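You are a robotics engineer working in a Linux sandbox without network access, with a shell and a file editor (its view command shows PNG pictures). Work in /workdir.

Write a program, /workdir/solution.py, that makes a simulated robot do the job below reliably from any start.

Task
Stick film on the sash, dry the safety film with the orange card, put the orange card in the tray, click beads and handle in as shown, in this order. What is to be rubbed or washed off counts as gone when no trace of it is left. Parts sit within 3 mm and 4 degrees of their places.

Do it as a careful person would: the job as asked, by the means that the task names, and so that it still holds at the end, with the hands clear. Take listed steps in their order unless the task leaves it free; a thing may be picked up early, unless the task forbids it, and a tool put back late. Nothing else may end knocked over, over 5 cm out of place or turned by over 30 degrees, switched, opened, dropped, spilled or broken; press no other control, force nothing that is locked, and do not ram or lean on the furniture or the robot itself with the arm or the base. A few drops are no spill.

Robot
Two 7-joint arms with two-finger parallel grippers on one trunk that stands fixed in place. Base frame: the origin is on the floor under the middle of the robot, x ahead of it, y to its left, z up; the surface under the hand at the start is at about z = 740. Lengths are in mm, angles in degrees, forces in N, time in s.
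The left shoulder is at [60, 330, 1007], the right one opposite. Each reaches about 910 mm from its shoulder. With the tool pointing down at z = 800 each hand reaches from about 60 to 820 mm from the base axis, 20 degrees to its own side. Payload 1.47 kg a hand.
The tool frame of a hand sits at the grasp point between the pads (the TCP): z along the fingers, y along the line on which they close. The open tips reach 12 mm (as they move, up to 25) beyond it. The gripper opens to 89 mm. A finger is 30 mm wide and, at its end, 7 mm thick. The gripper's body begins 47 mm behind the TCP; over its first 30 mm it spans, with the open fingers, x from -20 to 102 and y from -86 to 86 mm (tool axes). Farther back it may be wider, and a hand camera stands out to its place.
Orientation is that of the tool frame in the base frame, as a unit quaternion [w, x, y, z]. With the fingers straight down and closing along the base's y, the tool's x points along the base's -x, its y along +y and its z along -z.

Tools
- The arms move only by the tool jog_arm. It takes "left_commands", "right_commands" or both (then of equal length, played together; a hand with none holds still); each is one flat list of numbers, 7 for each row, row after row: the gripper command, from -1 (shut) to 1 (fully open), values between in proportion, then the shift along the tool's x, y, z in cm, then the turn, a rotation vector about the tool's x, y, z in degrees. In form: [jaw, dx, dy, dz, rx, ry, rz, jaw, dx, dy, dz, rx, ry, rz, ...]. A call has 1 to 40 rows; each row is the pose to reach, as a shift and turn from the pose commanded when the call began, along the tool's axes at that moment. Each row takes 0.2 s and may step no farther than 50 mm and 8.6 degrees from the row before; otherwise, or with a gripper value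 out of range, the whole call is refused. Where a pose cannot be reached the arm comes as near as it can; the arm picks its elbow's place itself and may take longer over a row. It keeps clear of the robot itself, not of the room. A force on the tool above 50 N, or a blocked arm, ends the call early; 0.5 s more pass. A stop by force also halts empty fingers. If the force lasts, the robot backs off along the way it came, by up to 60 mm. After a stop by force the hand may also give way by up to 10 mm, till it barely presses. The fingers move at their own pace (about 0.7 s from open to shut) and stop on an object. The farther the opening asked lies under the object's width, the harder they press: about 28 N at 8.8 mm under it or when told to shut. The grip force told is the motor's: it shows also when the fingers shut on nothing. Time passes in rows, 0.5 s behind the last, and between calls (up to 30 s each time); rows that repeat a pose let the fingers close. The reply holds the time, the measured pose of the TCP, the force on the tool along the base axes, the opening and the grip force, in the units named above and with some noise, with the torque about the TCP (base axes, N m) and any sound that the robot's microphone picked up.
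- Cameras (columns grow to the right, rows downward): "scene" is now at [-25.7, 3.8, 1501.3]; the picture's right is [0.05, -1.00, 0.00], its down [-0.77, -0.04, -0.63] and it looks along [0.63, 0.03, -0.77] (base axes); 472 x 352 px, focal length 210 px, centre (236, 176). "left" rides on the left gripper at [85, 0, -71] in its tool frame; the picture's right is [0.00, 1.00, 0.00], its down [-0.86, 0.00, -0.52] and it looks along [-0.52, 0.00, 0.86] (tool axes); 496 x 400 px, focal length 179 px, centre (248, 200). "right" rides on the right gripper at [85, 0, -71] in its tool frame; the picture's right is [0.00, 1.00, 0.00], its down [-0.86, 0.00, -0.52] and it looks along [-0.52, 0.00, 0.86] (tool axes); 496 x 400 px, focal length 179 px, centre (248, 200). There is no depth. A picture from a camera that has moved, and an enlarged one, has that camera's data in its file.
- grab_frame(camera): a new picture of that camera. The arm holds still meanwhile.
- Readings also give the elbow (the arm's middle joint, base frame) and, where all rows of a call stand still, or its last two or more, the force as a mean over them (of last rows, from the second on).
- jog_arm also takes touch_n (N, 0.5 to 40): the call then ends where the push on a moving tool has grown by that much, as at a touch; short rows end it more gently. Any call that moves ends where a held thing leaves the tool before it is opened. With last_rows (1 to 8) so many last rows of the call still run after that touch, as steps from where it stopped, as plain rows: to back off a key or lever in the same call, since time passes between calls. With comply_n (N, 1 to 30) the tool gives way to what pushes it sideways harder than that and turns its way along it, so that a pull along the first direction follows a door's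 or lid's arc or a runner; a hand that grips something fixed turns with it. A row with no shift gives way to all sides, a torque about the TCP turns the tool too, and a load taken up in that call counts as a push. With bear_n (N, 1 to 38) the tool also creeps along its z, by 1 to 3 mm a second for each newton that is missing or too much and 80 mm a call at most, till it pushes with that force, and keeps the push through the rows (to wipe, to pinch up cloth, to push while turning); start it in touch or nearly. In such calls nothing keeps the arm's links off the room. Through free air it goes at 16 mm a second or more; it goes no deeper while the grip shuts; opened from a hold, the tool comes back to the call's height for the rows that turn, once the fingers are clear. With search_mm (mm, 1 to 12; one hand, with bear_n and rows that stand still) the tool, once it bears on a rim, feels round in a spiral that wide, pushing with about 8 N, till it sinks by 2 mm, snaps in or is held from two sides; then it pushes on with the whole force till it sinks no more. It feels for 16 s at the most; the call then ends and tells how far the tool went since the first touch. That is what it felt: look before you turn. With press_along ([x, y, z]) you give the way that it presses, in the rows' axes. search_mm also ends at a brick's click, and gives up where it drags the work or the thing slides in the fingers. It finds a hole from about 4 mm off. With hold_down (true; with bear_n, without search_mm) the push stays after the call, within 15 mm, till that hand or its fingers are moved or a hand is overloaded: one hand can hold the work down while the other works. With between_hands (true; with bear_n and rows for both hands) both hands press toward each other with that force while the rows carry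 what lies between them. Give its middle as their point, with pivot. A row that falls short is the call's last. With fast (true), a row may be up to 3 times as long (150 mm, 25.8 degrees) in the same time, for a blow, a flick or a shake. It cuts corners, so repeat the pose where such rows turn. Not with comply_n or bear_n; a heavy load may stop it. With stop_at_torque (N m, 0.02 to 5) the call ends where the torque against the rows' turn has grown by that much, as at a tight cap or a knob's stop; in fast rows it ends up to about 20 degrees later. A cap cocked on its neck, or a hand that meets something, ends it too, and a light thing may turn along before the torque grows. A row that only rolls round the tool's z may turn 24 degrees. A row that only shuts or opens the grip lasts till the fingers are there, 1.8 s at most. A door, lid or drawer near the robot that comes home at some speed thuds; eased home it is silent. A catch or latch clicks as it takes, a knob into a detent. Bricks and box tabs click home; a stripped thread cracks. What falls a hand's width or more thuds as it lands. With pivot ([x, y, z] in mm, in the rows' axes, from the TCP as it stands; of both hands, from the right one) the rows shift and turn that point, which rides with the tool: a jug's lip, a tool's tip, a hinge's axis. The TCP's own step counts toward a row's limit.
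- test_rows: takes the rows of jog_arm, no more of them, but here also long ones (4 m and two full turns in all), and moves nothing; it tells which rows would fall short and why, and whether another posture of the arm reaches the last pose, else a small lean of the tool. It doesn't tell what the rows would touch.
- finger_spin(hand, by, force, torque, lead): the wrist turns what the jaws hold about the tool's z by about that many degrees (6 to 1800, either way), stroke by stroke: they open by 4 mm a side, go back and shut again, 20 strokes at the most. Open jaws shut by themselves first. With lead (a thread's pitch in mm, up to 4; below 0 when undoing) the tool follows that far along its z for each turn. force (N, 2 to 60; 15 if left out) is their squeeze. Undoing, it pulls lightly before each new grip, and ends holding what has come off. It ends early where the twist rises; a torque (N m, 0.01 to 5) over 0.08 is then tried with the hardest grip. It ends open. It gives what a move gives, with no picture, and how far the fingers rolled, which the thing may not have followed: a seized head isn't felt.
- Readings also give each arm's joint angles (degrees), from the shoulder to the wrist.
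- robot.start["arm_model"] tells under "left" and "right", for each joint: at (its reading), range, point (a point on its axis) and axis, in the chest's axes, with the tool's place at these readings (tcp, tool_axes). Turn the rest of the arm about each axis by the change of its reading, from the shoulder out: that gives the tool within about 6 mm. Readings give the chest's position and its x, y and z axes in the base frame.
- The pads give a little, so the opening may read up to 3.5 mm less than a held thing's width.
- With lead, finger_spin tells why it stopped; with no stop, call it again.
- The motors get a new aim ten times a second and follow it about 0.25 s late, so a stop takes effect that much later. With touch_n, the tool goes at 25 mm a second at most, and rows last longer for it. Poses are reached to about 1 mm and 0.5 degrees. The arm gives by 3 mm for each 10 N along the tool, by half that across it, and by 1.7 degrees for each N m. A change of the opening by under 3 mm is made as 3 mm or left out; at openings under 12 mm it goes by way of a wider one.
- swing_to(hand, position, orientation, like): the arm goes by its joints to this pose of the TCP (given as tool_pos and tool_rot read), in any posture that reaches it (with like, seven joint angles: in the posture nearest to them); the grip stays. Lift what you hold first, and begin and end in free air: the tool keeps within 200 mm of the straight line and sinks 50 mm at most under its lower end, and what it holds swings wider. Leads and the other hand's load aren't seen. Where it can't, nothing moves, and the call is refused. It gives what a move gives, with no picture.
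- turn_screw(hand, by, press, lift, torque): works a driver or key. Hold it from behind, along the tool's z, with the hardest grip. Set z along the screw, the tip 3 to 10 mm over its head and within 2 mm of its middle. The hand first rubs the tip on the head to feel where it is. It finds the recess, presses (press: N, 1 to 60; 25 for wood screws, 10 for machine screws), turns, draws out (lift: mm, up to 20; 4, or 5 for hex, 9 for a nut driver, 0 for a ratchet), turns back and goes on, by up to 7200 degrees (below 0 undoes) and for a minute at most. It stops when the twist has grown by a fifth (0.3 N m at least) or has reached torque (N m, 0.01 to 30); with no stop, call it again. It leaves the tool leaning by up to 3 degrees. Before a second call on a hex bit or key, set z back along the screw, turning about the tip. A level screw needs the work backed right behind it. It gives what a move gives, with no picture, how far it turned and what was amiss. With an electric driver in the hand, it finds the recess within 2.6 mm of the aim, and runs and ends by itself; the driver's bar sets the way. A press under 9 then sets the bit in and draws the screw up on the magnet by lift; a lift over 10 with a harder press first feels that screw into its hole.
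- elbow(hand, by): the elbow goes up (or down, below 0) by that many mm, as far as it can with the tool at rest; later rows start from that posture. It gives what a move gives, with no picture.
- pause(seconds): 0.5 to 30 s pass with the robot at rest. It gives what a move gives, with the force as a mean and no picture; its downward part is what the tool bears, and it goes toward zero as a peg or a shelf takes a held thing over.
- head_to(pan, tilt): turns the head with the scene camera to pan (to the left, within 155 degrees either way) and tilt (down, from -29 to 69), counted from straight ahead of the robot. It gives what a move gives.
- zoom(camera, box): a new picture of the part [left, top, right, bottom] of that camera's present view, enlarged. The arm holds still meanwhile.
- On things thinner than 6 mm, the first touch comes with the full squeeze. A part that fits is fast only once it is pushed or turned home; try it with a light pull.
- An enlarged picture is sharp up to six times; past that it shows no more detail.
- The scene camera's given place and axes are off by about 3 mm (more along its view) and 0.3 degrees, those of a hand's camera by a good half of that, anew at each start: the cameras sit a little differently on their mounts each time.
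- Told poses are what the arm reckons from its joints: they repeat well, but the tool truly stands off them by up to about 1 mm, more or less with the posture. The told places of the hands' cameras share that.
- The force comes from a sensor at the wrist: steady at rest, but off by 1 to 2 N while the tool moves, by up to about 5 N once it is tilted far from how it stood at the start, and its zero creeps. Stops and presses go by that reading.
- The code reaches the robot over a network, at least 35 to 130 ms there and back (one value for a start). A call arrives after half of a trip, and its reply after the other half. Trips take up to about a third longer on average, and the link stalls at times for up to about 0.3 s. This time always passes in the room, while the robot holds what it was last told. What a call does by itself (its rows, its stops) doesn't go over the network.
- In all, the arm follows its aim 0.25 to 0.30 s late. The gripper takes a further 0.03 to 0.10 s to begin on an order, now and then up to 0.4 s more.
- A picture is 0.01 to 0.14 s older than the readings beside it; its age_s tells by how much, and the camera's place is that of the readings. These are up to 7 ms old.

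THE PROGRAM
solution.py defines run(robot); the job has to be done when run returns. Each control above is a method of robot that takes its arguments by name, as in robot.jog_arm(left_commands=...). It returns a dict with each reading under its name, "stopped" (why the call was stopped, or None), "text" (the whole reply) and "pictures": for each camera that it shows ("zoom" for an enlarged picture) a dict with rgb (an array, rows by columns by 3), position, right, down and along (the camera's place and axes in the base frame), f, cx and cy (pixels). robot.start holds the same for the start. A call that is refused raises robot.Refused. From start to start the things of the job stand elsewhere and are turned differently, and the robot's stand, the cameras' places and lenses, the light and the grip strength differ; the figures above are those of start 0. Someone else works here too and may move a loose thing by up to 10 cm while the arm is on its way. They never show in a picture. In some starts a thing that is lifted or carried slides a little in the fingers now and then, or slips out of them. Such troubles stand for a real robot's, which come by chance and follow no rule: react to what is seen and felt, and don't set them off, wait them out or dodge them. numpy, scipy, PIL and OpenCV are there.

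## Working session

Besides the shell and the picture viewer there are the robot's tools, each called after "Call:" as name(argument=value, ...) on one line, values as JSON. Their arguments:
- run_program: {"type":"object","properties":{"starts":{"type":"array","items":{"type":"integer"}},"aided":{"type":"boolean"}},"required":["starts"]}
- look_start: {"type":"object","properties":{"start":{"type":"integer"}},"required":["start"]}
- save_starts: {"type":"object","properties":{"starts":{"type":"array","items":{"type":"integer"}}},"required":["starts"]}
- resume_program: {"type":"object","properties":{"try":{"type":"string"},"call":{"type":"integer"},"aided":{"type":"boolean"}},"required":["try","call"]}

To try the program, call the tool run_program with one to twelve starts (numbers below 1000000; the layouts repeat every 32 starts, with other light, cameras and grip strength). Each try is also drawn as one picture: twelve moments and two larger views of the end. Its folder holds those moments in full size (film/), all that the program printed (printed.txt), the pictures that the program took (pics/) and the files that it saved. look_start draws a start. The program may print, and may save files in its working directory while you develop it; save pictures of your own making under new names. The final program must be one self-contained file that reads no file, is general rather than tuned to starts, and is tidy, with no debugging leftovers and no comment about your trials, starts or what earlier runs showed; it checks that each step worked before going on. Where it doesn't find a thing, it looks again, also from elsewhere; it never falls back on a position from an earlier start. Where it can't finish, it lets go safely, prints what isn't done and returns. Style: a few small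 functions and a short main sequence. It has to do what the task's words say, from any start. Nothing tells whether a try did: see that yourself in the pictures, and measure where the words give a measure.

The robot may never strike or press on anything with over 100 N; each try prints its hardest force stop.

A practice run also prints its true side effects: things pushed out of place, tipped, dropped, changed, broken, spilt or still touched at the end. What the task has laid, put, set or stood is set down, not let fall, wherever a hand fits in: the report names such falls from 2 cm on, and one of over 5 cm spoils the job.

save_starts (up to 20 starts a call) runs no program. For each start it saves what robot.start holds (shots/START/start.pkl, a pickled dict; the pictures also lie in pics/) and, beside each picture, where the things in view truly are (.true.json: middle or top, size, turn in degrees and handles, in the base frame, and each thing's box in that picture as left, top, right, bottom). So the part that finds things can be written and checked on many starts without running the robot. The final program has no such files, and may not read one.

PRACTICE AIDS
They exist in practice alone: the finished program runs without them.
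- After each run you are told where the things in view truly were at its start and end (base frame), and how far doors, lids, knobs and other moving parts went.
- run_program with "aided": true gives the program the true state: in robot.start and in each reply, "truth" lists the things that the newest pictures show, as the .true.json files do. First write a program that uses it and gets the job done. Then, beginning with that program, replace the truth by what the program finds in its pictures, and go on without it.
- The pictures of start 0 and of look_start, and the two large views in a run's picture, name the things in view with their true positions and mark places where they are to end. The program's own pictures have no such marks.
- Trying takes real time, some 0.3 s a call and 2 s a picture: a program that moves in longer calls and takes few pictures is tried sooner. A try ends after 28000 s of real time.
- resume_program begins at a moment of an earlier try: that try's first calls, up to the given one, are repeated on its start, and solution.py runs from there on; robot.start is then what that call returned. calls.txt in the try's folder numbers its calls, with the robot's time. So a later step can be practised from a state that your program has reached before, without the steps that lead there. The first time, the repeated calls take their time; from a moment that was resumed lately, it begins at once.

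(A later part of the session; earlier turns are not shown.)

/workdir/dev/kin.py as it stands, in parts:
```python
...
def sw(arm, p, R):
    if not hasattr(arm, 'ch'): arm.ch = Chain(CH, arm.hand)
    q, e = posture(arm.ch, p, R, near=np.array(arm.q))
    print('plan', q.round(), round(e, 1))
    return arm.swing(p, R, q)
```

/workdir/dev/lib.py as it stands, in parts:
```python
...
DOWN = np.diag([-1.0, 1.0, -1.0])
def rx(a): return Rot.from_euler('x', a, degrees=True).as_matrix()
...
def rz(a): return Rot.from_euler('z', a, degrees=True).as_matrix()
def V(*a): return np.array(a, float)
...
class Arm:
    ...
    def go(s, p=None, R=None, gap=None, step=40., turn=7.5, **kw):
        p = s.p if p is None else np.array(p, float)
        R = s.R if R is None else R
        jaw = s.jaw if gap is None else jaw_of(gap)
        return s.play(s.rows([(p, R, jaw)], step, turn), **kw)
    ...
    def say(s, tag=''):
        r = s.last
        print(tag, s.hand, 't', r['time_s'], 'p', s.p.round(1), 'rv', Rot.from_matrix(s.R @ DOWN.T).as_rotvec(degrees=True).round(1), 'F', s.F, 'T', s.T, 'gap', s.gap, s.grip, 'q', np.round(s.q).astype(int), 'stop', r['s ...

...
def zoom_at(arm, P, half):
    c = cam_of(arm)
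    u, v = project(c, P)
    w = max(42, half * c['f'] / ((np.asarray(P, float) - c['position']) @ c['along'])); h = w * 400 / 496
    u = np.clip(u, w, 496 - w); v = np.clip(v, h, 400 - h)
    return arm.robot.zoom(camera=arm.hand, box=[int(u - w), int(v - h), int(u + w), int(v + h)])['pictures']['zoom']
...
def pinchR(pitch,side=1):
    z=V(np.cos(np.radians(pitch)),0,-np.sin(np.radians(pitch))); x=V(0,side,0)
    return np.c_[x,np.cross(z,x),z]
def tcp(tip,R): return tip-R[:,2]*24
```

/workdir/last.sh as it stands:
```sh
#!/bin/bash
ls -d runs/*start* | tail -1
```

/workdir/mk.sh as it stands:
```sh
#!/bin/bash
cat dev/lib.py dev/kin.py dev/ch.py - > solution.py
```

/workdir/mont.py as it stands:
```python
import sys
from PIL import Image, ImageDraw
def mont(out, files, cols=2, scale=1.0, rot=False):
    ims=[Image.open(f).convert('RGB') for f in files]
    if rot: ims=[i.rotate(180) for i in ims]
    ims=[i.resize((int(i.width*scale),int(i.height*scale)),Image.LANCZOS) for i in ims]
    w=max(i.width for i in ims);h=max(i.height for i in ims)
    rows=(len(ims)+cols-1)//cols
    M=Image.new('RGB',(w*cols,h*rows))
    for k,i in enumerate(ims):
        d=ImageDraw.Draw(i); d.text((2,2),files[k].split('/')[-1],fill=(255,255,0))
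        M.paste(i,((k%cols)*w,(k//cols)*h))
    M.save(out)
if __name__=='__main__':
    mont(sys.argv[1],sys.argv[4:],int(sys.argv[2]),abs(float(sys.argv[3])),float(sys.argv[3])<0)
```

View /workdir/tmp/a.png

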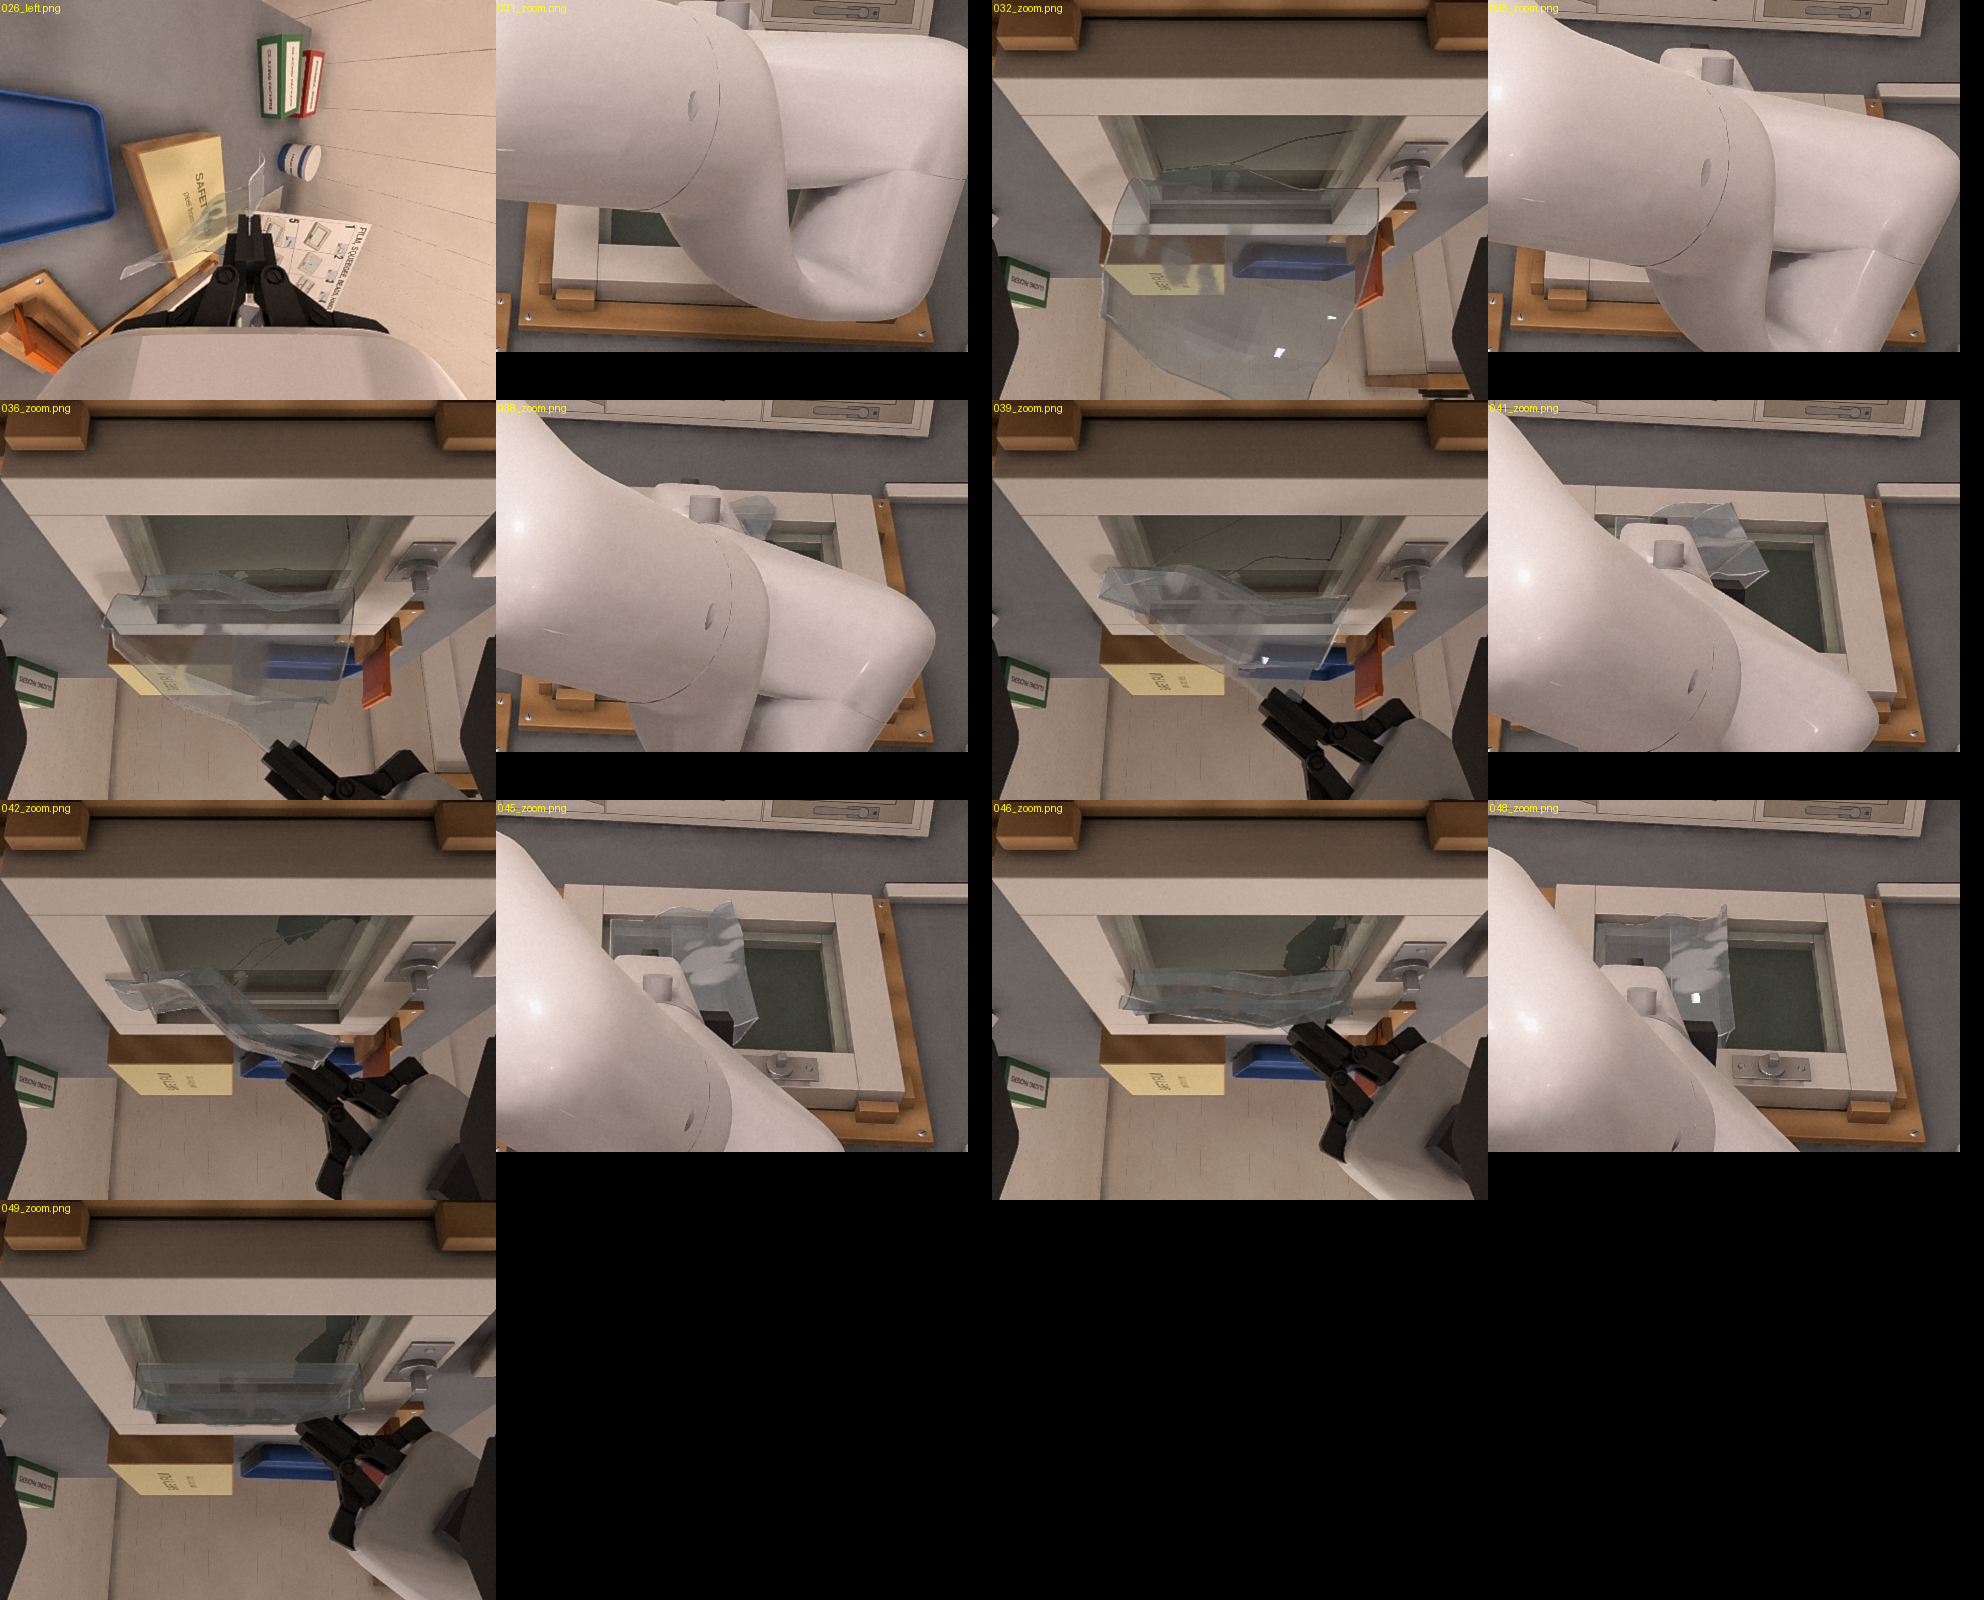

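```bash
cd /workdir; ./mk.sh <<'E'
def run(robot):
    L,Rr=Arm(robot,'left'),Arm(robot,'right')
    sw(Rr,V(660,-300,900),rx(30)@rz(-90)@rz(180)@DOWN); Rr.say()
    A=40; R=pinchR(A)
    y=282
    H=V(621.3,y,790.3)
    def shot(P=V(590,-100,800)): 
        r=robot.zoom(camera='right',box=[100,60,396,298]); robot.grab_frame(camera='left')
        print([t for t in r['truth'] if 'film' in t['name']])
    p=tcp(H-R[:,2]*22,R); s=p-V(2,0,20)
    sw(L,s-R[:,2]*50+V(0,0,60),R); L.say()
    L.go(s-R[:,2]*35,R,gap=36)
    L.go(s,R,step=10); L.say()
    L.go(p,R,step=5); L.say()
    L.go(p,R,gap=0); L.say()
    for dz in (5,10,15,25):
        L.go(p+V(0,-dz*dz/130,dz),R,step=2.5); L.say(dz)
    L.go(p+V(0,-50,110),R,step=8); L.say()
    R2=pinchR(15)
    p=p+V(-54,-310,-23.8)
    tip=p+R[:,2]*24
    L.go(tcp(V(610,200,990),R2),R2,step=15); L.say()
    L.go(tcp(tip+V(10,-110,200),R2),R2,step=15); L.say(); shot()
    for a,pit in ((65,15),(50,15),(35,20),(20,28),(8,36),(0,40)):
        R2=pinchR(pit); a=np.radians(a)
        L.go(tcp(tip+V(10*np.sin(a),-170*(1-np.cos(a))-12*np.sin(a),170*np.sin(a)),R2),R2,step=8); L.say(); shot()
E
```

```text
(no output)
```

Call:
run_program(starts=[0], aided=true)

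```text
start 0: the program ran to its end; ended at 42 s after 33 calls; force stops 0; side effects: sash film is still touched; picture: runs/012_start0/film.png
truly, at the start (base frame, mm): safety film middle [644.0, 210.0, 790.0], turned -90.0 degrees; orange card middle [463.0, 135.0, 785.0], turned -90.0 degrees; tray top [512.0, 312.0, 744.0], turned -102.0 degrees; long bead middle [778.0, -457.0, 745.0], turned -91.0 degrees; short bead middle [423.0, -88.0, 745.0], turned -173.0 degrees; long bead middle [735.0, -358.0, 745.0], turned -88.0 degrees; short bead middle [438.0, -338.0, 745.0], turned 168.0 degrees; sash handle middle [617.0, -383.0, 749.0], turned 42.0 degrees; small sash middle [590.0, -100.0, 773.0], turned -90.0 degrees
truly, at the end (base frame, mm): safety film middle [559.0, -98.0, 811.0], turned -90.0 degrees; orange card middle [463.0, 135.0, 785.0], turned -90.0 degrees; long bead middle [778.0, -457.0, 745.0], turned -91.0 degrees; short bead middle [423.0, -88.0, 745.0], turned -173.0 degrees; long bead middle [735.0, -358.0, 745.0], turned -88.0 degrees; short bead middle [438.0, -338.0, 745.0], turned 168.0 degrees; sash handle middle [617.0, -383.0, 749.0], turned 42.0 degrees; small sash middle [590.0, -100.0, 773.0], turned -90.0 degrees; sash leaflet middle [910.0, -102.0, 873.0], turned -92.0 degrees; drip tray middle [512.0, 312.0, 751.0], turned -102.0 degrees; sash stay box middle [880.0, -580.0, 766.0], turned -98.0 degrees; wood filler tub middle [1005.0, -460.0, 785.0], turned -95.0 degrees
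-3.2  0.7] T [-0.06  0.25 -0.42] gap 0.4 23.5 q [ 16  20  -6 149  11 -38  89] stop None {}
 left t 23.9 p [587.9 234.1 931. ] rv [ 39.9 -38.6 -82.5] F [0.1 0.  1.6] T [ 0.    0.2  -0.01] gap 0.4 23.6 q [ 36   7 -11 142  52 -25  60] stop None {}
 left t 25.6 p [586.  200.  995.6] rv [ 57.9 -58.3 -75.9] F [ 0.7 -0.2  2.4] T [0.02 0.39 0.  ] gap 0.8 24.0 q [ 34  12  -6 148  32 -57  81] stop None {}
 left t 30.8 p [ 537.3 -137.5  987.7] rv [ 57.8 -58.3 -75.9] F [ 0.4 -0.2  2.1] T [0.02 0.32 0.  ] gap 0.8 23.6 q [ 63  50   6  78  84 -65  35] stop None {}
[{'name': 'safety film', 'centre': [617.0, -165.0, 918.0], 'size': [196.0, 136.0, 0.0], 'yaw': -68.0, 'tilt': 65, 'foot_top_z': [849.0, 988.0]}]
 left t 32.8 p [ 536.5 -136.8  940.4] rv [ 58.  -58.  -75.5] F [0.4 0.  2.4] T [ 0.01  0.36 -0.02] gap 0.8 23.4 q [ 63  54   5  79  82 -66  41] stop None {}
[{'name': 'safety film', 'centre': [617.0, -165.0, 872.0], 'size': [196.0, 136.0, 0.0], 'yaw': -67.0, 'tilt': 64, 'foot_top_z': [803.0, 941.0]}]
 left t 34.7 p [535.3 -98.1 917.1] rv [ 58.8 -58.1 -75.7] F [ 0.4 -0.3  2.1] T [0.03 0.32 0.03] gap 0.8 23.3 q [ 63  51   2  93  77 -65  53] stop None {}
[{'name': 'safety film', 'centre': [617.0, -126.0, 848.0], 'size': [196.0, 136.0, 0.0], 'yaw': -65.0, 'tilt': 64, 'foot_top_z': [779.0, 918.0]}]
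 left t 36.7 p [533.  -65.9 886.6] rv [ 54.  -54.3 -78. ] F [ 0.4 -0.3  2.5] T [0.03 0.37 0.02] gap 0.4 24.2 q [ 60  47   4 104  75 -61  58] stop None {}
[{'name': 'safety film', 'centre': [611.0, -115.0, 827.0], 'size': [196.0, 136.0, 0.0], 'yaw': -75.0, 'tilt': 55, 'foot_top_z': [766.0, 887.0]}]
 left t 38.7 p [532.5 -42.  850.2] rv [ 48.1 -48.4 -80.1] F [ 0.6 -0.2  2.1] T [0.02 0.33 0.  ] gap 0.4 23.6 q [ 57  45   5 108  76 -55  59] stop None {}
[{'name': 'safety film', 'centre': [602.0, -104.0, 808.0], 'size': [196.0, 136.0, 0.0], 'yaw': -85.0, 'tilt': 39, 'foot_top_z': [766.0, 851.0]}]
 left t 40.5 p [532.9 -32.  818.6] rv [ 42.5 -41.9 -82.7] F [ 0.  -0.3  1.9] T [0.03 0.23 0.02] gap 0.4 23.3 q [ 54  45   7 108  81 -49  54] stop None {}
[{'name': 'safety film', 'centre': [595.0, -100.0, 793.0], 'size': [196.0, 136.0, 0.0], 'yaw': -89.0, 'tilt': 20, 'foot_top_z': [766.0, 819.0]}]
 left t 41.9 p [531.4 -27.5 796.2] rv [ 38.9 -39.3 -83.6] F [-0.2 -0.5  2.9] T [-0.08  0.16 -0.07] gap 0.4 23.9 q [ 52  45   8 108  82 -45  53] stop None {}
[{'name': 'safety film', 'centre': [559.0, -98.0, 812.0], 'size': [196.0, 136.0, 0.0], 'yaw': -90.0, 'tilt': 82, 'foot_top_z': [766.0, 857.0]}]
```

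```bash
cd /workdir; P=$(./last.sh)/pics; head -12 $P/../printed.txt | cut -c1-150; python3 mont.py tmp/a.png 4 -1 $(ls $P/*.png | grep -v /000_)
```

```text
plan [  0.  32. -10.  88.  38.  70.  65.] 0.2
 right t 5.0 p [ 660.4 -300.4  899.5] rv [ 23.5 -23.5  87.6] F [ 0.7 -0.7  0.3] T [0.04 0.07 0.04] gap 88.8 0.1 q [  1  32 -12  87  38  71  65] stop N
plan [ 12.   5.   1. 157.  19. -33.  82.] 0.0
 left t 10.2 p [545.5 282.2 891.6] rv [ 39.2 -39.1 -83.8] F [ 0.2 -0.4  1.6] T [0.04 0.19 0.04] gap 88.8 0.0 q [ 20   5  -7 158  17 -33  84] stop None
 left t 13.2 p [584.4 281.6 799.8] rv [ 38.7 -39.  -83.7] F [ 0.2 -0.3  1.5] T [0.03 0.19 0.03] gap 36.0 0.0 q [ 14  29  -5 147   8 -45  93] stop None
 left t 14.8 p [586.6 281.4 819.9] rv [ 38.8 -38.9 -83.7] F [ 0.1 -0.2  1.3] T [0.02 0.15 0.01] gap 36.0 0.0 q [ 15  25  -6 148   9 -42  92] stop None
 left t 15.6 p [585.6 281.9 819.6] rv [ 39.1 -39.3 -83.6] F [ 0.3 -1.3  1.6] T [-0.01  0.23  0.  ] gap 0.4 24.0 q [ 14  25  -5 148   8 -43  92] stop N
5 left t 16.9 p [586.1 281.3 821.1] rv [ 39.2 -38.2 -84.2] F [ 2.3 -3.8 -5.6] T [0.22 0.4  0.06] gap 0.4 23.9 q [ 16  24  -6 148  10 -41  90] stop Non
10 left t 18.3 p [585.7 279.9 834.3] rv [ 38.7 -40.1 -84. ] F [-0.4 -3.7  1. ] T [-0.13  0.17 -0.33] gap 0.4 23.4 q [ 14  22  -5 149   8 -41  92] stop
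15 left t 19.1 p [585.8 279.6 834.4] rv [ 38.7 -39.1 -83.9] F [-1.2 -3.4  1. ] T [-0.09  0.23 -0.47] gap 0.4 23.8 q [ 15  22  -6 148   9 -40  91] stop
25 left t 20.7 p [585.8 277.9 844.1] rv [ 39.2 -38.9 -83.9] F [-1.3 -3.2  0.7] T [-0.06  0.25 -0.42] gap 0.4 23.5 q [ 16  20  -6 149  11 -38  89] stop
 left t 23.9 p [587.9 234.1 931. ] rv [ 39.9 -38.6 -82.5] F [0.1 0.  1.6] T [ 0.    0.2  -0.01] gap 0.4 23.6 q [ 36   7 -11 142  52 -25  60] stop None
```

View /workdir/tmp/a.png

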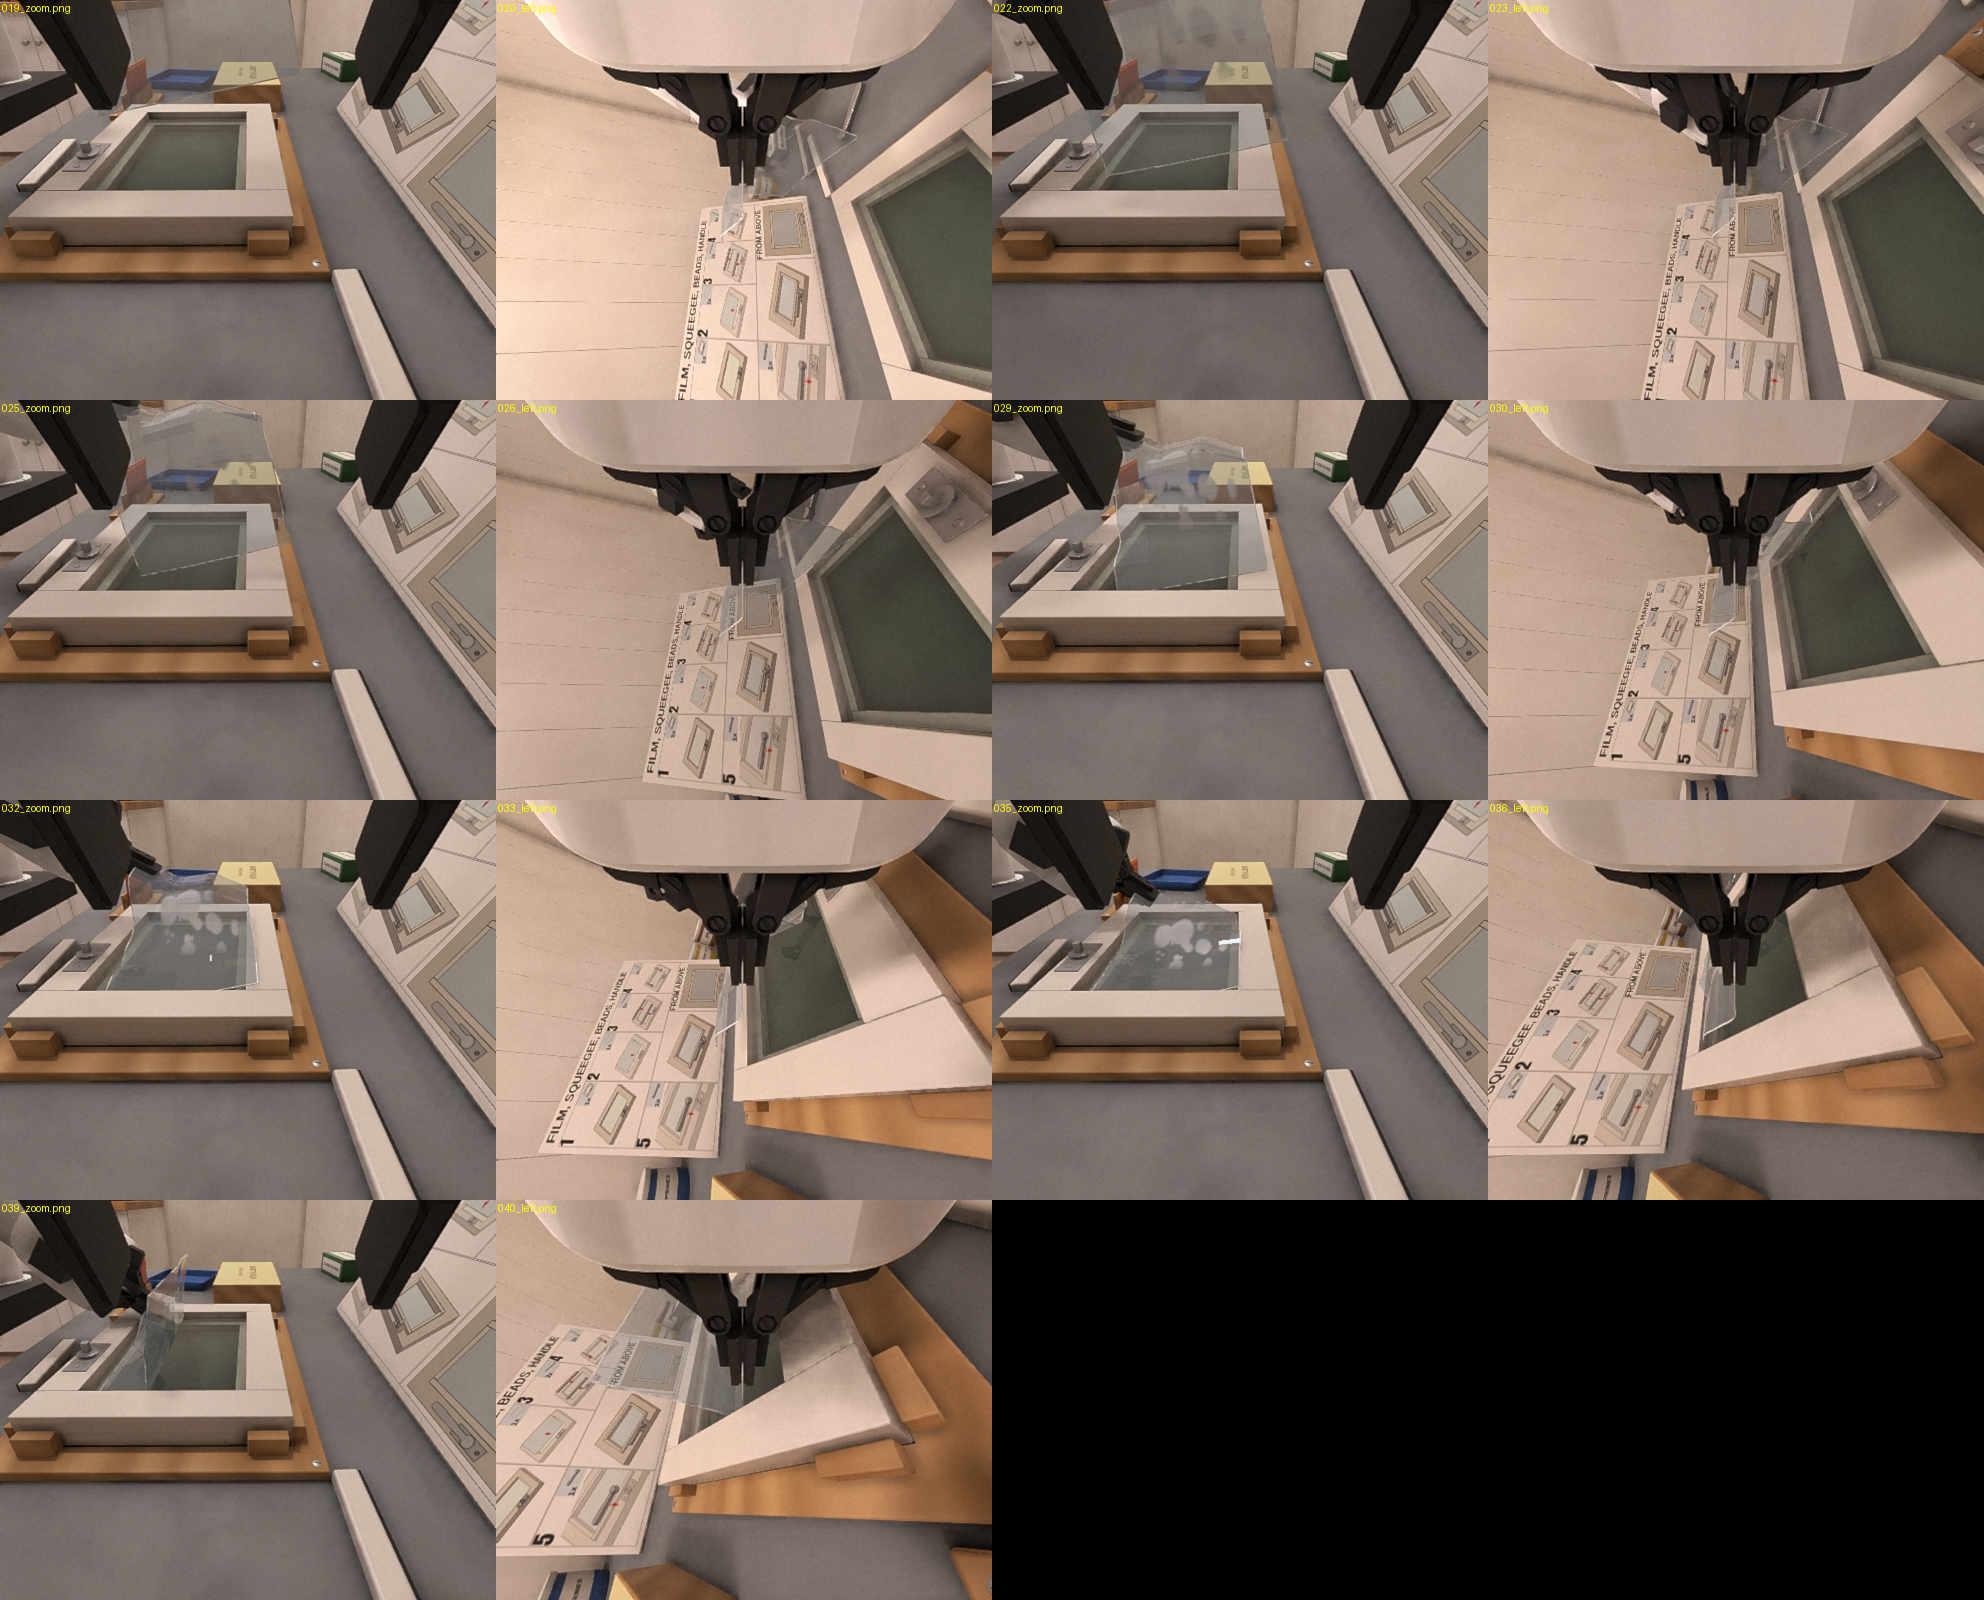

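```bash
cd /workdir; tail -8 runs/012_start0/calls.txt; ./mk.sh <<'E'
def run(robot):
    L,Rr=Arm(robot,'left'),Arm(robot,'right')
    A=40; R=pinchR(A)
    H=V(621.3-54,282-310,766.5)
    def shot(P=V(590,-100,800)): 
        r=robot.zoom(camera='right',box=[130,90,330,251])
        print([t for t in r['truth'] if 'film' in t['name']])
    for dz in (12,7,4):
        p=tcp(H+V(0,0,dz)-R[:,2]*22,R)
        L.go(p,R,step=3); L.say(dz); shot()
    L.go(p,R,gap=12); L.say('open'); shot()
    for d in (10,20,30,50):
        L.go(p-R[:,2]*d,R,step=3); L.say(d); shot()
    L.go(p+V(-60,100,130),R); shot()
    Rr.go(V(590,-100,900),rz(180)@DOWN); zoom_at(Rr,V(590,-100,770),120)
E
```

```text
26 38.8 s zoom
27 38.9 s grab_frame
28 40.5 s jog_arm
29 40.6 s zoom
30 40.7 s grab_frame
31 41.9 s jog_arm
32 42.0 s zoom
33 42.0 s grab_frame
```

Call:
resume_program(try="012_start0", call=30, aided=true)

```text
start 0: the program ran to its end; ended at 58 s after 20 calls; force stops 0; side effects: none; picture: runs/013_start0/film.png
truly, at the start (base frame, mm): safety film middle [644.0, 210.0, 790.0], turned -90.0 degrees; orange card middle [463.0, 135.0, 785.0], turned -90.0 degrees; tray top [512.0, 312.0, 744.0], turned -102.0 degrees; long bead middle [778.0, -457.0, 745.0], turned -91.0 degrees; short bead middle [423.0, -88.0, 745.0], turned -173.0 degrees; long bead middle [735.0, -358.0, 745.0], turned -88.0 degrees; short bead middle [438.0, -338.0, 745.0], turned 168.0 degrees; sash handle middle [617.0, -383.0, 749.0], turned 42.0 degrees; small sash middle [590.0, -100.0, 773.0], turned -90.0 degrees
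truly, at the end (base frame, mm): safety film middle [592.0, -98.0, 780.0], turned -90.0 degrees; orange card middle [463.0, 135.0, 785.0], turned -90.0 degrees; long bead middle [778.0, -457.0, 745.0], turned -91.0 degrees; short bead middle [423.0, -88.0, 745.0], turned -173.0 degrees; long bead middle [735.0, -358.0, 745.0], turned -88.0 degrees; short bead middle [438.0, -338.0, 745.0], turned 168.0 degrees; sash handle middle [617.0, -383.0, 749.0], turned 42.0 degrees; small sash middle [590.0, -100.0, 773.0], turned -90.0 degrees; drip tray middle [512.0, 312.0, 751.0], turned -102.0 degrees; sash leaflet middle [910.0, -102.0, 873.0], turned -92.0 degrees
 38.8 -39.  -83.7] F [ 1.7 -0.6  1.7] T [-0.03  0.19 -0.03] gap 0.4 24.1 q [ 52  44   8 107  84 -45  50] stop None {}
[{'name': 'safety film', 'centre': [592.0, -98.0, 787.0], 'size': [196.0, 136.0, 0.0], 'yaw': -90.0, 'tilt': 8, 'foot_top_z': [766.0, 808.0]}]
7 left t 43.2 p [531.9 -28.2 803. ] rv [ 39.6 -39.4 -83.8] F [0.5 0.2 2.4] T [-0.04  0.13 -0.12] gap 0.4 24.0 q [ 53  45   8 107  83 -46  52] stop None {}
[{'name': 'safety film', 'centre': [592.0, -98.0, 785.0], 'size': [196.0, 136.0, 0.0], 'yaw': -90.0, 'tilt': 0, 'foot_top_z': [766.0, 803.0]}]
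4 left t 44.1 p [532.3 -27.9 802.6] rv [ 38.5 -39.2 -83.7] F [-1.1  0.2  6.5] T [-0.14  0.15 -0.28] gap 0.4 23.6 q [ 52  44   8 107  83 -45  51] stop None {}
[{'name': 'safety film', 'centre': [592.0, -98.0, 785.0], 'size': [196.0, 136.0, 0.0], 'yaw': -90.0, 'tilt': 0, 'foot_top_z': [766.0, 803.0]}]
open left t 45.5 p [531.9 -27.5 797.5] rv [ 39.  -38.5 -83.4] F [-0.3  0.   1.7] T [0.   0.15 0.  ] gap 12.0 0.1 q [ 52  46   8 106  84 -45  51] stop None {}
[{'name': 'safety film', 'centre': [592.0, -98.0, 779.0], 'size': [196.0, 136.0, 0.0], 'yaw': -90.0, 'tilt': 0, 'foot_top_z': [766.0, 792.0]}]
10 left t 47.1 p [524.2 -28.1 806.3] rv [ 39.3 -39.1 -83.9] F [0.2 0.2 1.9] T [-0.01  0.22 -0.03] gap 12.0 0.1 q [ 53  44   8 109  83 -46  52] stop None {}
[{'name': 'safety film', 'centre': [592.0, -98.0, 780.0], 'size': [196.0, 136.0, 0.0], 'yaw': -90.0, 'tilt': 0, 'foot_top_z': [766.0, 793.0]}]
20 left t 48.6 p [516.4 -28.2 813. ] rv [ 39.2 -39.2 -83.9] F [0.3 0.  1.6] T [ 0.01  0.2  -0.02] gap 12.0 0.0 q [ 53  42   8 110  84 -47  51] stop None {}
[{'name': 'safety film', 'centre': [592.0, -98.0, 780.0], 'size': [196.0, 136.0, 0.0], 'yaw': -90.0, 'tilt': 0, 'foot_top_z': [766.0, 794.0]}]
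30 left t 50.1 p [509.1 -27.4 819.3] rv [ 38.5 -39.2 -83.7] F [0.2 0.  1.6] T [ 0.01  0.19 -0.01] gap 12.0 0.1 q [ 53  40   9 111  85 -46  51] stop None {}
[{'name': 'safety film', 'centre': [592.0, -98.0, 780.0], 'size': [196.0, 136.0, 0.0], 'yaw': -90.0, 'tilt': 0, 'foot_top_z': [766.0, 794.0]}]
50 left t 52.2 p [494.  -28.4 832.1] rv [ 39.  -38.6 -83.5] F [ 0.2 -0.1  1.8] T [0.01 0.22 0.  ] gap 12.0 0.0 q [ 54  38  10 112  88 -48  49] stop None {}
[{'name': 'safety film', 'centre': [592.0, -98.0, 780.0], 'size': [196.0, 136.0, 0.0], 'yaw': -90.0, 'tilt': 0, 'foot_top_z': [766.0, 794.0]}]
[{'name': 'safety film', 'centre': [592.0, -98.0, 780.0], 'size': [196.0, 136.0, 0.0], 'yaw': -90.0, 'tilt': 0, 'foot_top_z': [766.0, 794.0]}]
```

```bash
cd /workdir; P=$(./last.sh)/pics; head -8 $P/../printed.txt | cut -c1-170; python3 mont.py tmp/a.png 4 -1 $(ls $P/*zoom.png | grep -v /000_)
```

```text
12 left t 42.1 p [532.2 -28.3 807.7] rv [ 38.8 -39.  -83.7] F [ 1.7 -0.6  1.7] T [-0.03  0.19 -0.03] gap 0.4 24.1 q [ 52  44   8 107  84 -45  50] stop None {}
[{'name': 'safety film', 'centre': [592.0, -98.0, 787.0], 'size': [196.0, 136.0, 0.0], 'yaw': -90.0, 'tilt': 8, 'foot_top_z': [766.0, 808.0]}]
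7 left t 43.2 p [531.9 -28.2 803. ] rv [ 39.6 -39.4 -83.8] F [0.5 0.2 2.4] T [-0.04  0.13 -0.12] gap 0.4 24.0 q [ 53  45   8 107  83 -46  52] stop None {}
[{'name': 'safety film', 'centre': [592.0, -98.0, 785.0], 'size': [196.0, 136.0, 0.0], 'yaw': -90.0, 'tilt': 0, 'foot_top_z': [766.0, 803.0]}]
4 left t 44.1 p [532.3 -27.9 802.6] rv [ 38.5 -39.2 -83.7] F [-1.1  0.2  6.5] T [-0.14  0.15 -0.28] gap 0.4 23.6 q [ 52  44   8 107  83 -45  51] stop None {}
[{'name': 'safety film', 'centre': [592.0, -98.0, 785.0], 'size': [196.0, 136.0, 0.0], 'yaw': -90.0, 'tilt': 0, 'foot_top_z': [766.0, 803.0]}]
open left t 45.5 p [531.9 -27.5 797.5] rv [ 39.  -38.5 -83.4] F [-0.3  0.   1.7] T [0.   0.15 0.  ] gap 12.0 0.1 q [ 52  46   8 106  84 -45  51] stop None {}
[{'name': 'safety film', 'centre': [592.0, -98.0, 779.0], 'size': [196.0, 136.0, 0.0], 'yaw': -90.0, 'tilt': 0, 'foot_top_z': [766.0, 792.0]}]
```

View /workdir/tmp/a.png

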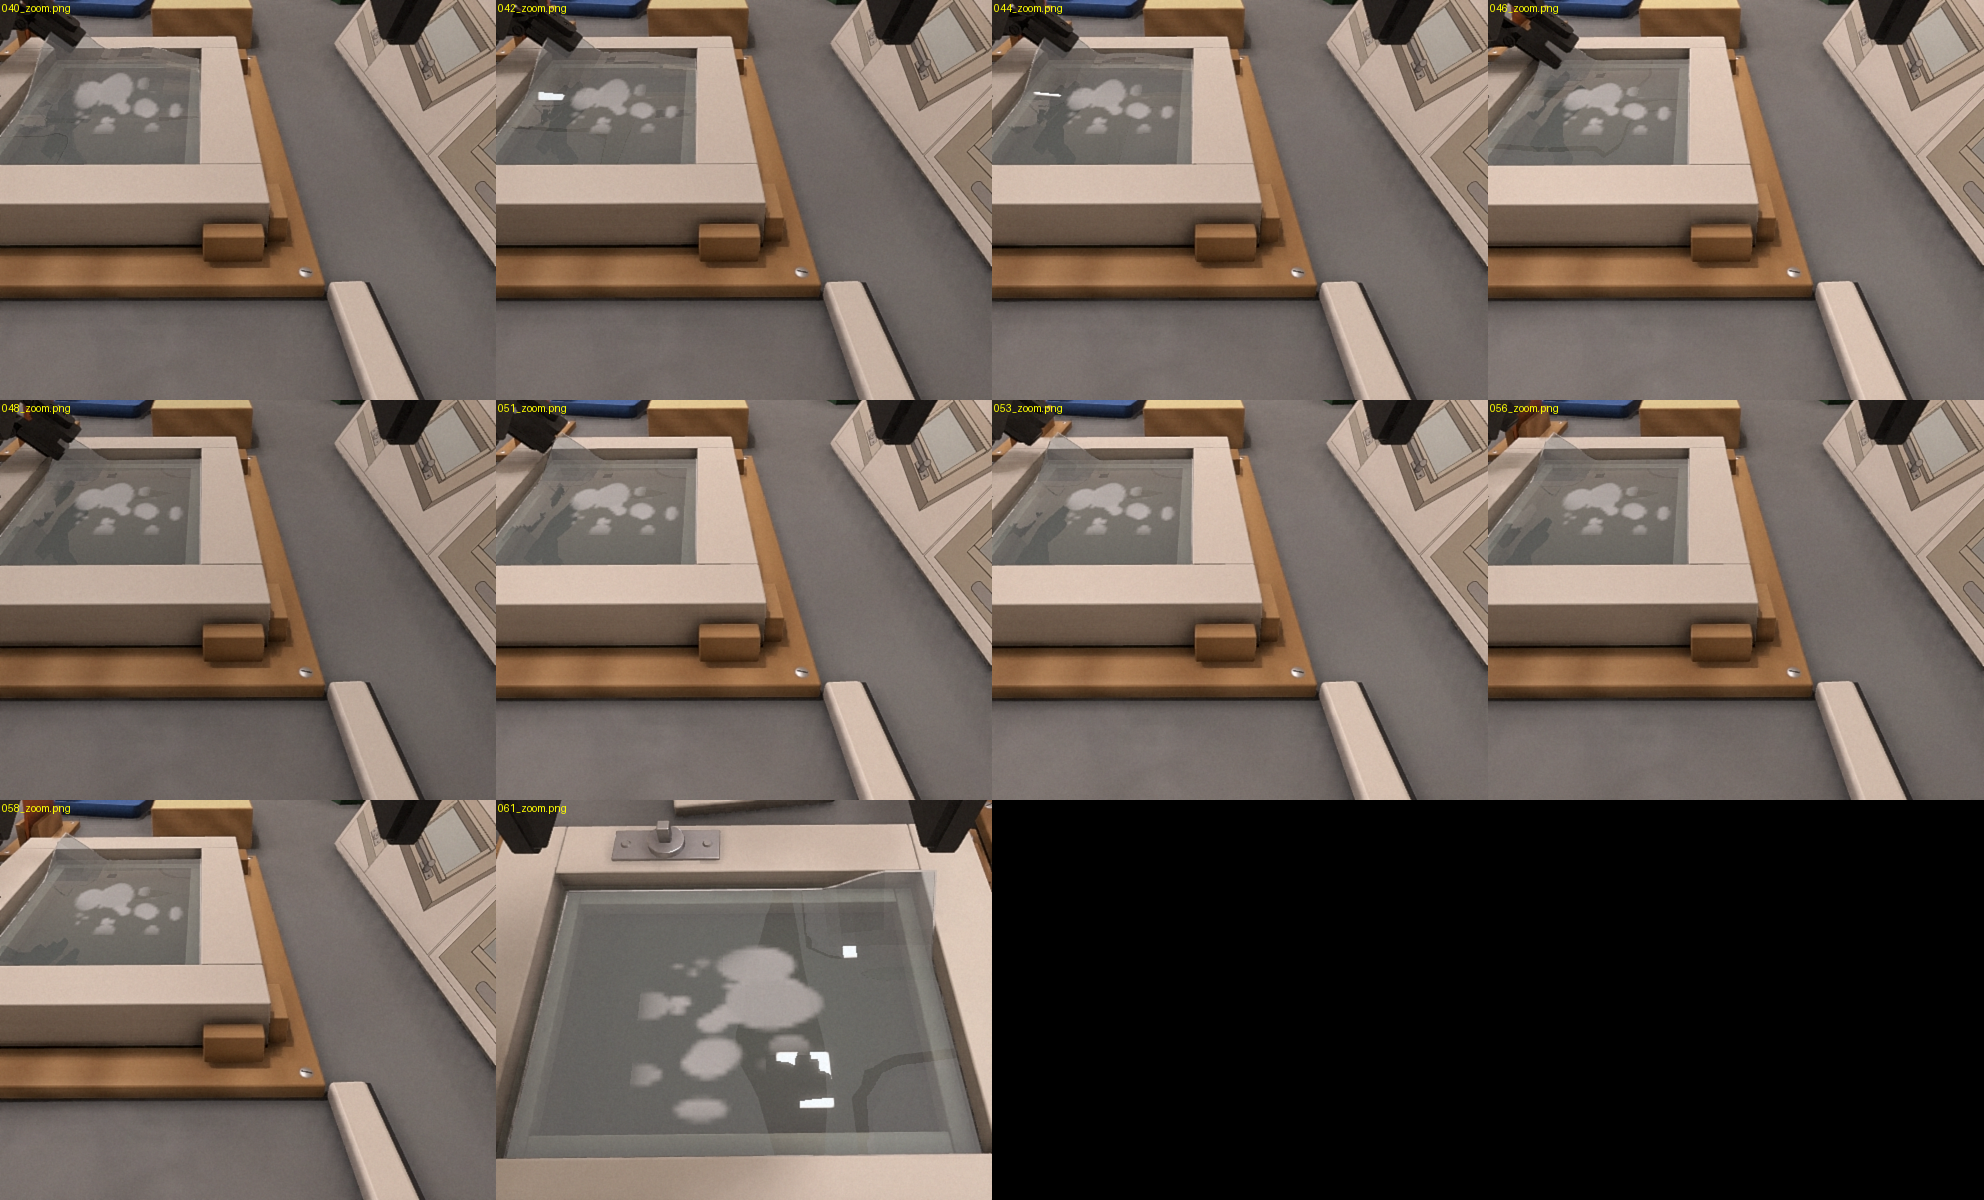

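```bash
cd /workdir; tail -3 runs/013_start0/calls.txt; ./mk.sh <<'E'
def run(robot):
    L,Rr=Arm(robot,'left'),Arm(robot,'right')
    def shot(): 
        r=robot.zoom(camera='right',box=[130,90,330,251])
        print([t for t in r['truth'] if 'film' in t['name'] or 'card' in t['name']])
    R=rz(180)@DOWN
    Rr.go(V(535,-35,850),R,gap=0)
    Rr.go(V(535,-35,785),R,touch_n=4); Rr.say()
    Rr.go(V(535,-35,850),R)
    Rr.go(V(660,-300,900),rx(30)@rz(-90)@rz(180)@DOWN,gap=89); shot()
    R=pinchR(90)
    sw(L,V(465,135,900),R); L.go(V(465,135,860),R,gap=30)
    zoom_at(L,V(465,135,800),60)
    L.go(V(465,135,818),R,step=10); L.say()
    L.go(gap=0); L.say(); zoom_at(L,V(465,135,800),80)
    L.go(V(465,135,920),R,step=15); L.say(); shot()
    # edge along x, leaning toward +y
    R=rx(-25)@rz(180)@DOWN
    def at(e): return e-R[:,2]*69
    L.go(at(V(590,-170,820)),R); L.say()
    L.go(at(V(590,-170,755)),R,touch_n=3); L.say(); shot()
    r=L.go(L.p+V(0,145,0),R,step=8,bear_n=6,press_along=[float(v) for v in L.R.T@V(0,0,-1)]); L.say(); print(r['text'][-200:]); shot()
    L.go(L.p+V(0,40,60)); shot()
E
```

```text
48 53.7 s zoom
49 57.8 s jog_arm
50 57.8 s zoom
```

Call:
resume_program(try="013_start0", call=50, aided=true)

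```text
start 0: the program ran to its end; ended at 89 s after 20 calls; force stops 0; side effects: sash card is still touched; picture: runs/014_start0/film.png
truly, at the start (base frame, mm): safety film middle [644.0, 210.0, 790.0], turned -90.0 degrees; orange card middle [463.0, 135.0, 785.0], turned -90.0 degrees; tray top [512.0, 312.0, 744.0], turned -102.0 degrees; long bead middle [778.0, -457.0, 745.0], turned -91.0 degrees; short bead middle [423.0, -88.0, 745.0], turned -173.0 degrees; long bead middle [735.0, -358.0, 745.0], turned -88.0 degrees; short bead middle [438.0, -338.0, 745.0], turned 168.0 degrees; sash handle middle [617.0, -383.0, 749.0], turned 42.0 degrees; small sash middle [590.0, -100.0, 773.0], turned -90.0 degrees
truly, at the end (base frame, mm): safety film middle [592.0, -98.0, 767.0], turned -90.0 degrees; orange card middle [590.0, 29.0, 855.0], turned -180.0 degrees; tray top [512.0, 312.0, 744.0], turned -102.0 degrees; long bead middle [778.0, -457.0, 745.0], turned -91.0 degrees; short bead middle [423.0, -88.0, 745.0], turned -173.0 degrees; long bead middle [735.0, -358.0, 745.0], turned -88.0 degrees; short bead middle [438.0, -338.0, 745.0], turned 168.0 degrees; sash handle middle [617.0, -383.0, 749.0], turned 42.0 degrees; small sash middle [590.0, -100.0, 773.0], turned -90.0 degrees; drip tray middle [512.0, 312.0, 751.0], turned -102.0 degrees; sash leaflet middle [910.0, -102.0, 873.0], turned -92.0 degrees; sash stay box middle [880.0, -580.0, 766.0], turned -98.0 degrees; wood filler tub middle [1005.0, -460.0, 785.0], turned -95.0 degrees
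gap 30.0 0.0 q [ 28  10  -2 132   1  38 115] stop None {}
 left t 74.5 p [464.4 135.2 817.9] rv [ -0.3   0.3 -90. ] F [-3.1  0.4  0.9] T [-0.06  0.04 -0.01] gap 7.9 27.7 q [ 28  10  -2 132   1  38 115] stop None {}
 left t 76.6 p [464.9 135.3 919.7] rv [  0.   -0.1 -89.8] F [-0.2  0.3 -0.3] T [-0.05 -0.04 -0.01] gap 7.6 28.0 q [ 27  -1  -2 126   0  55 116] stop None {}
[{'name': 'safety film', 'centre': [592.0, -98.0, 767.0], 'size': [196.0, 136.0, 0.0], 'yaw': -90.0, 'tilt': 0, 'foot_top_z': [766.0, 767.0]}, {'name': 'orange card', 'centre': [464.0, 135.0, 887.0], 'size': [100.0, 8.0, 72.0], 'yaw': -90.0, 'tilt': 2, 'foot_top_z': [850.0, 923.0]}]
 left t 80.1 p [ 588.8 -141.9  882.8] rv [ -0.5  38.4 175.5] F [-0.4  0.6  0.2] T [-0.06 -0.06  0.02] gap 7.6 27.7 q [22 43 22 78  7 46 31] stop None {}
 left t 83.2 p [ 589.6 -142.   830. ] rv [  0.2  39.  175.5] F [-0.6  0.8 -0.1] T [-0.1  -0.08  0.03] gap 7.6 27.5 q [22 48 22 79  7 40 29] stop stopped in row 2 (left hand): the force on the tool changed by as much as was asked; the commanded pose now lies on the row's line, as far along as the tool got {'stopped in row 2 (left hand)': "the force on the tool changed by as much as was asked; the commanded pose now lies on the row's line, as far along as the tool got"}
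[{'name': 'safety film', 'centre': [592.0, -98.0, 767.0], 'size': [196.0, 136.0, 0.0], 'yaw': -90.0, 'tilt': 0, 'foot_top_z': [766.0, 767.0]}, {'name': 'orange card', 'centre': [590.0, -156.0, 800.0], 'size': [100.0, 8.0, 72.0], 'yaw': 180.0, 'tilt': 25, 'foot_top_z': [766.0, 834.0]}]
 left t 87.8 p [590.1   3.2 828.4] rv [   0.5  -40.2 -175.1] F [ 0.  -0.5  4.9] T [-0.31  0.01  0.09] gap 7.9 28.3 q [  3  35  27 102  15  36  13] stop None {}

left joints allow a turn about the tool's z of: [230.0, -180.0]
chest position: [-0.1, -0.0, 1006.9]
chest axes: [[1.0, 0.0, 0.0001], [0.0, 1.0, 0.0], [-0.0001, 0.0, 1.0]]
head pan, tilt: [2.9, 50.6]
[{'name': 'safety film', 'centre': [592.0, -98.0, 767.0], 'size': [196.0, 136.0, 0.0], 'yaw': -90.0, 'tilt': 0, 'foot_top_z': [766.0, 767.0]}, {'name': 'orange card', 'centre': [590.0, -12.0, 799.0], 'size': [100.0, 8.0, 72.0], 'yaw': -180.0, 'tilt': 28, 'foot_top_z': [765.0, 833.0]}]
[{'name': 'safety film', 'centre': [592.0, -98.0, 767.0], 'size': [196.0, 136.0, 0.0], 'yaw': -90.0, 'tilt': 0, 'foot_top_z': [766.0, 767.0]}, {'name': 'orange card', 'centre': [590.0, 29.0, 856.0], 'size': [100.0, 8.0, 72.0], 'yaw': -180.0, 'tilt': 27, 'foot_top_z': [822.0, 889.0]}]
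```

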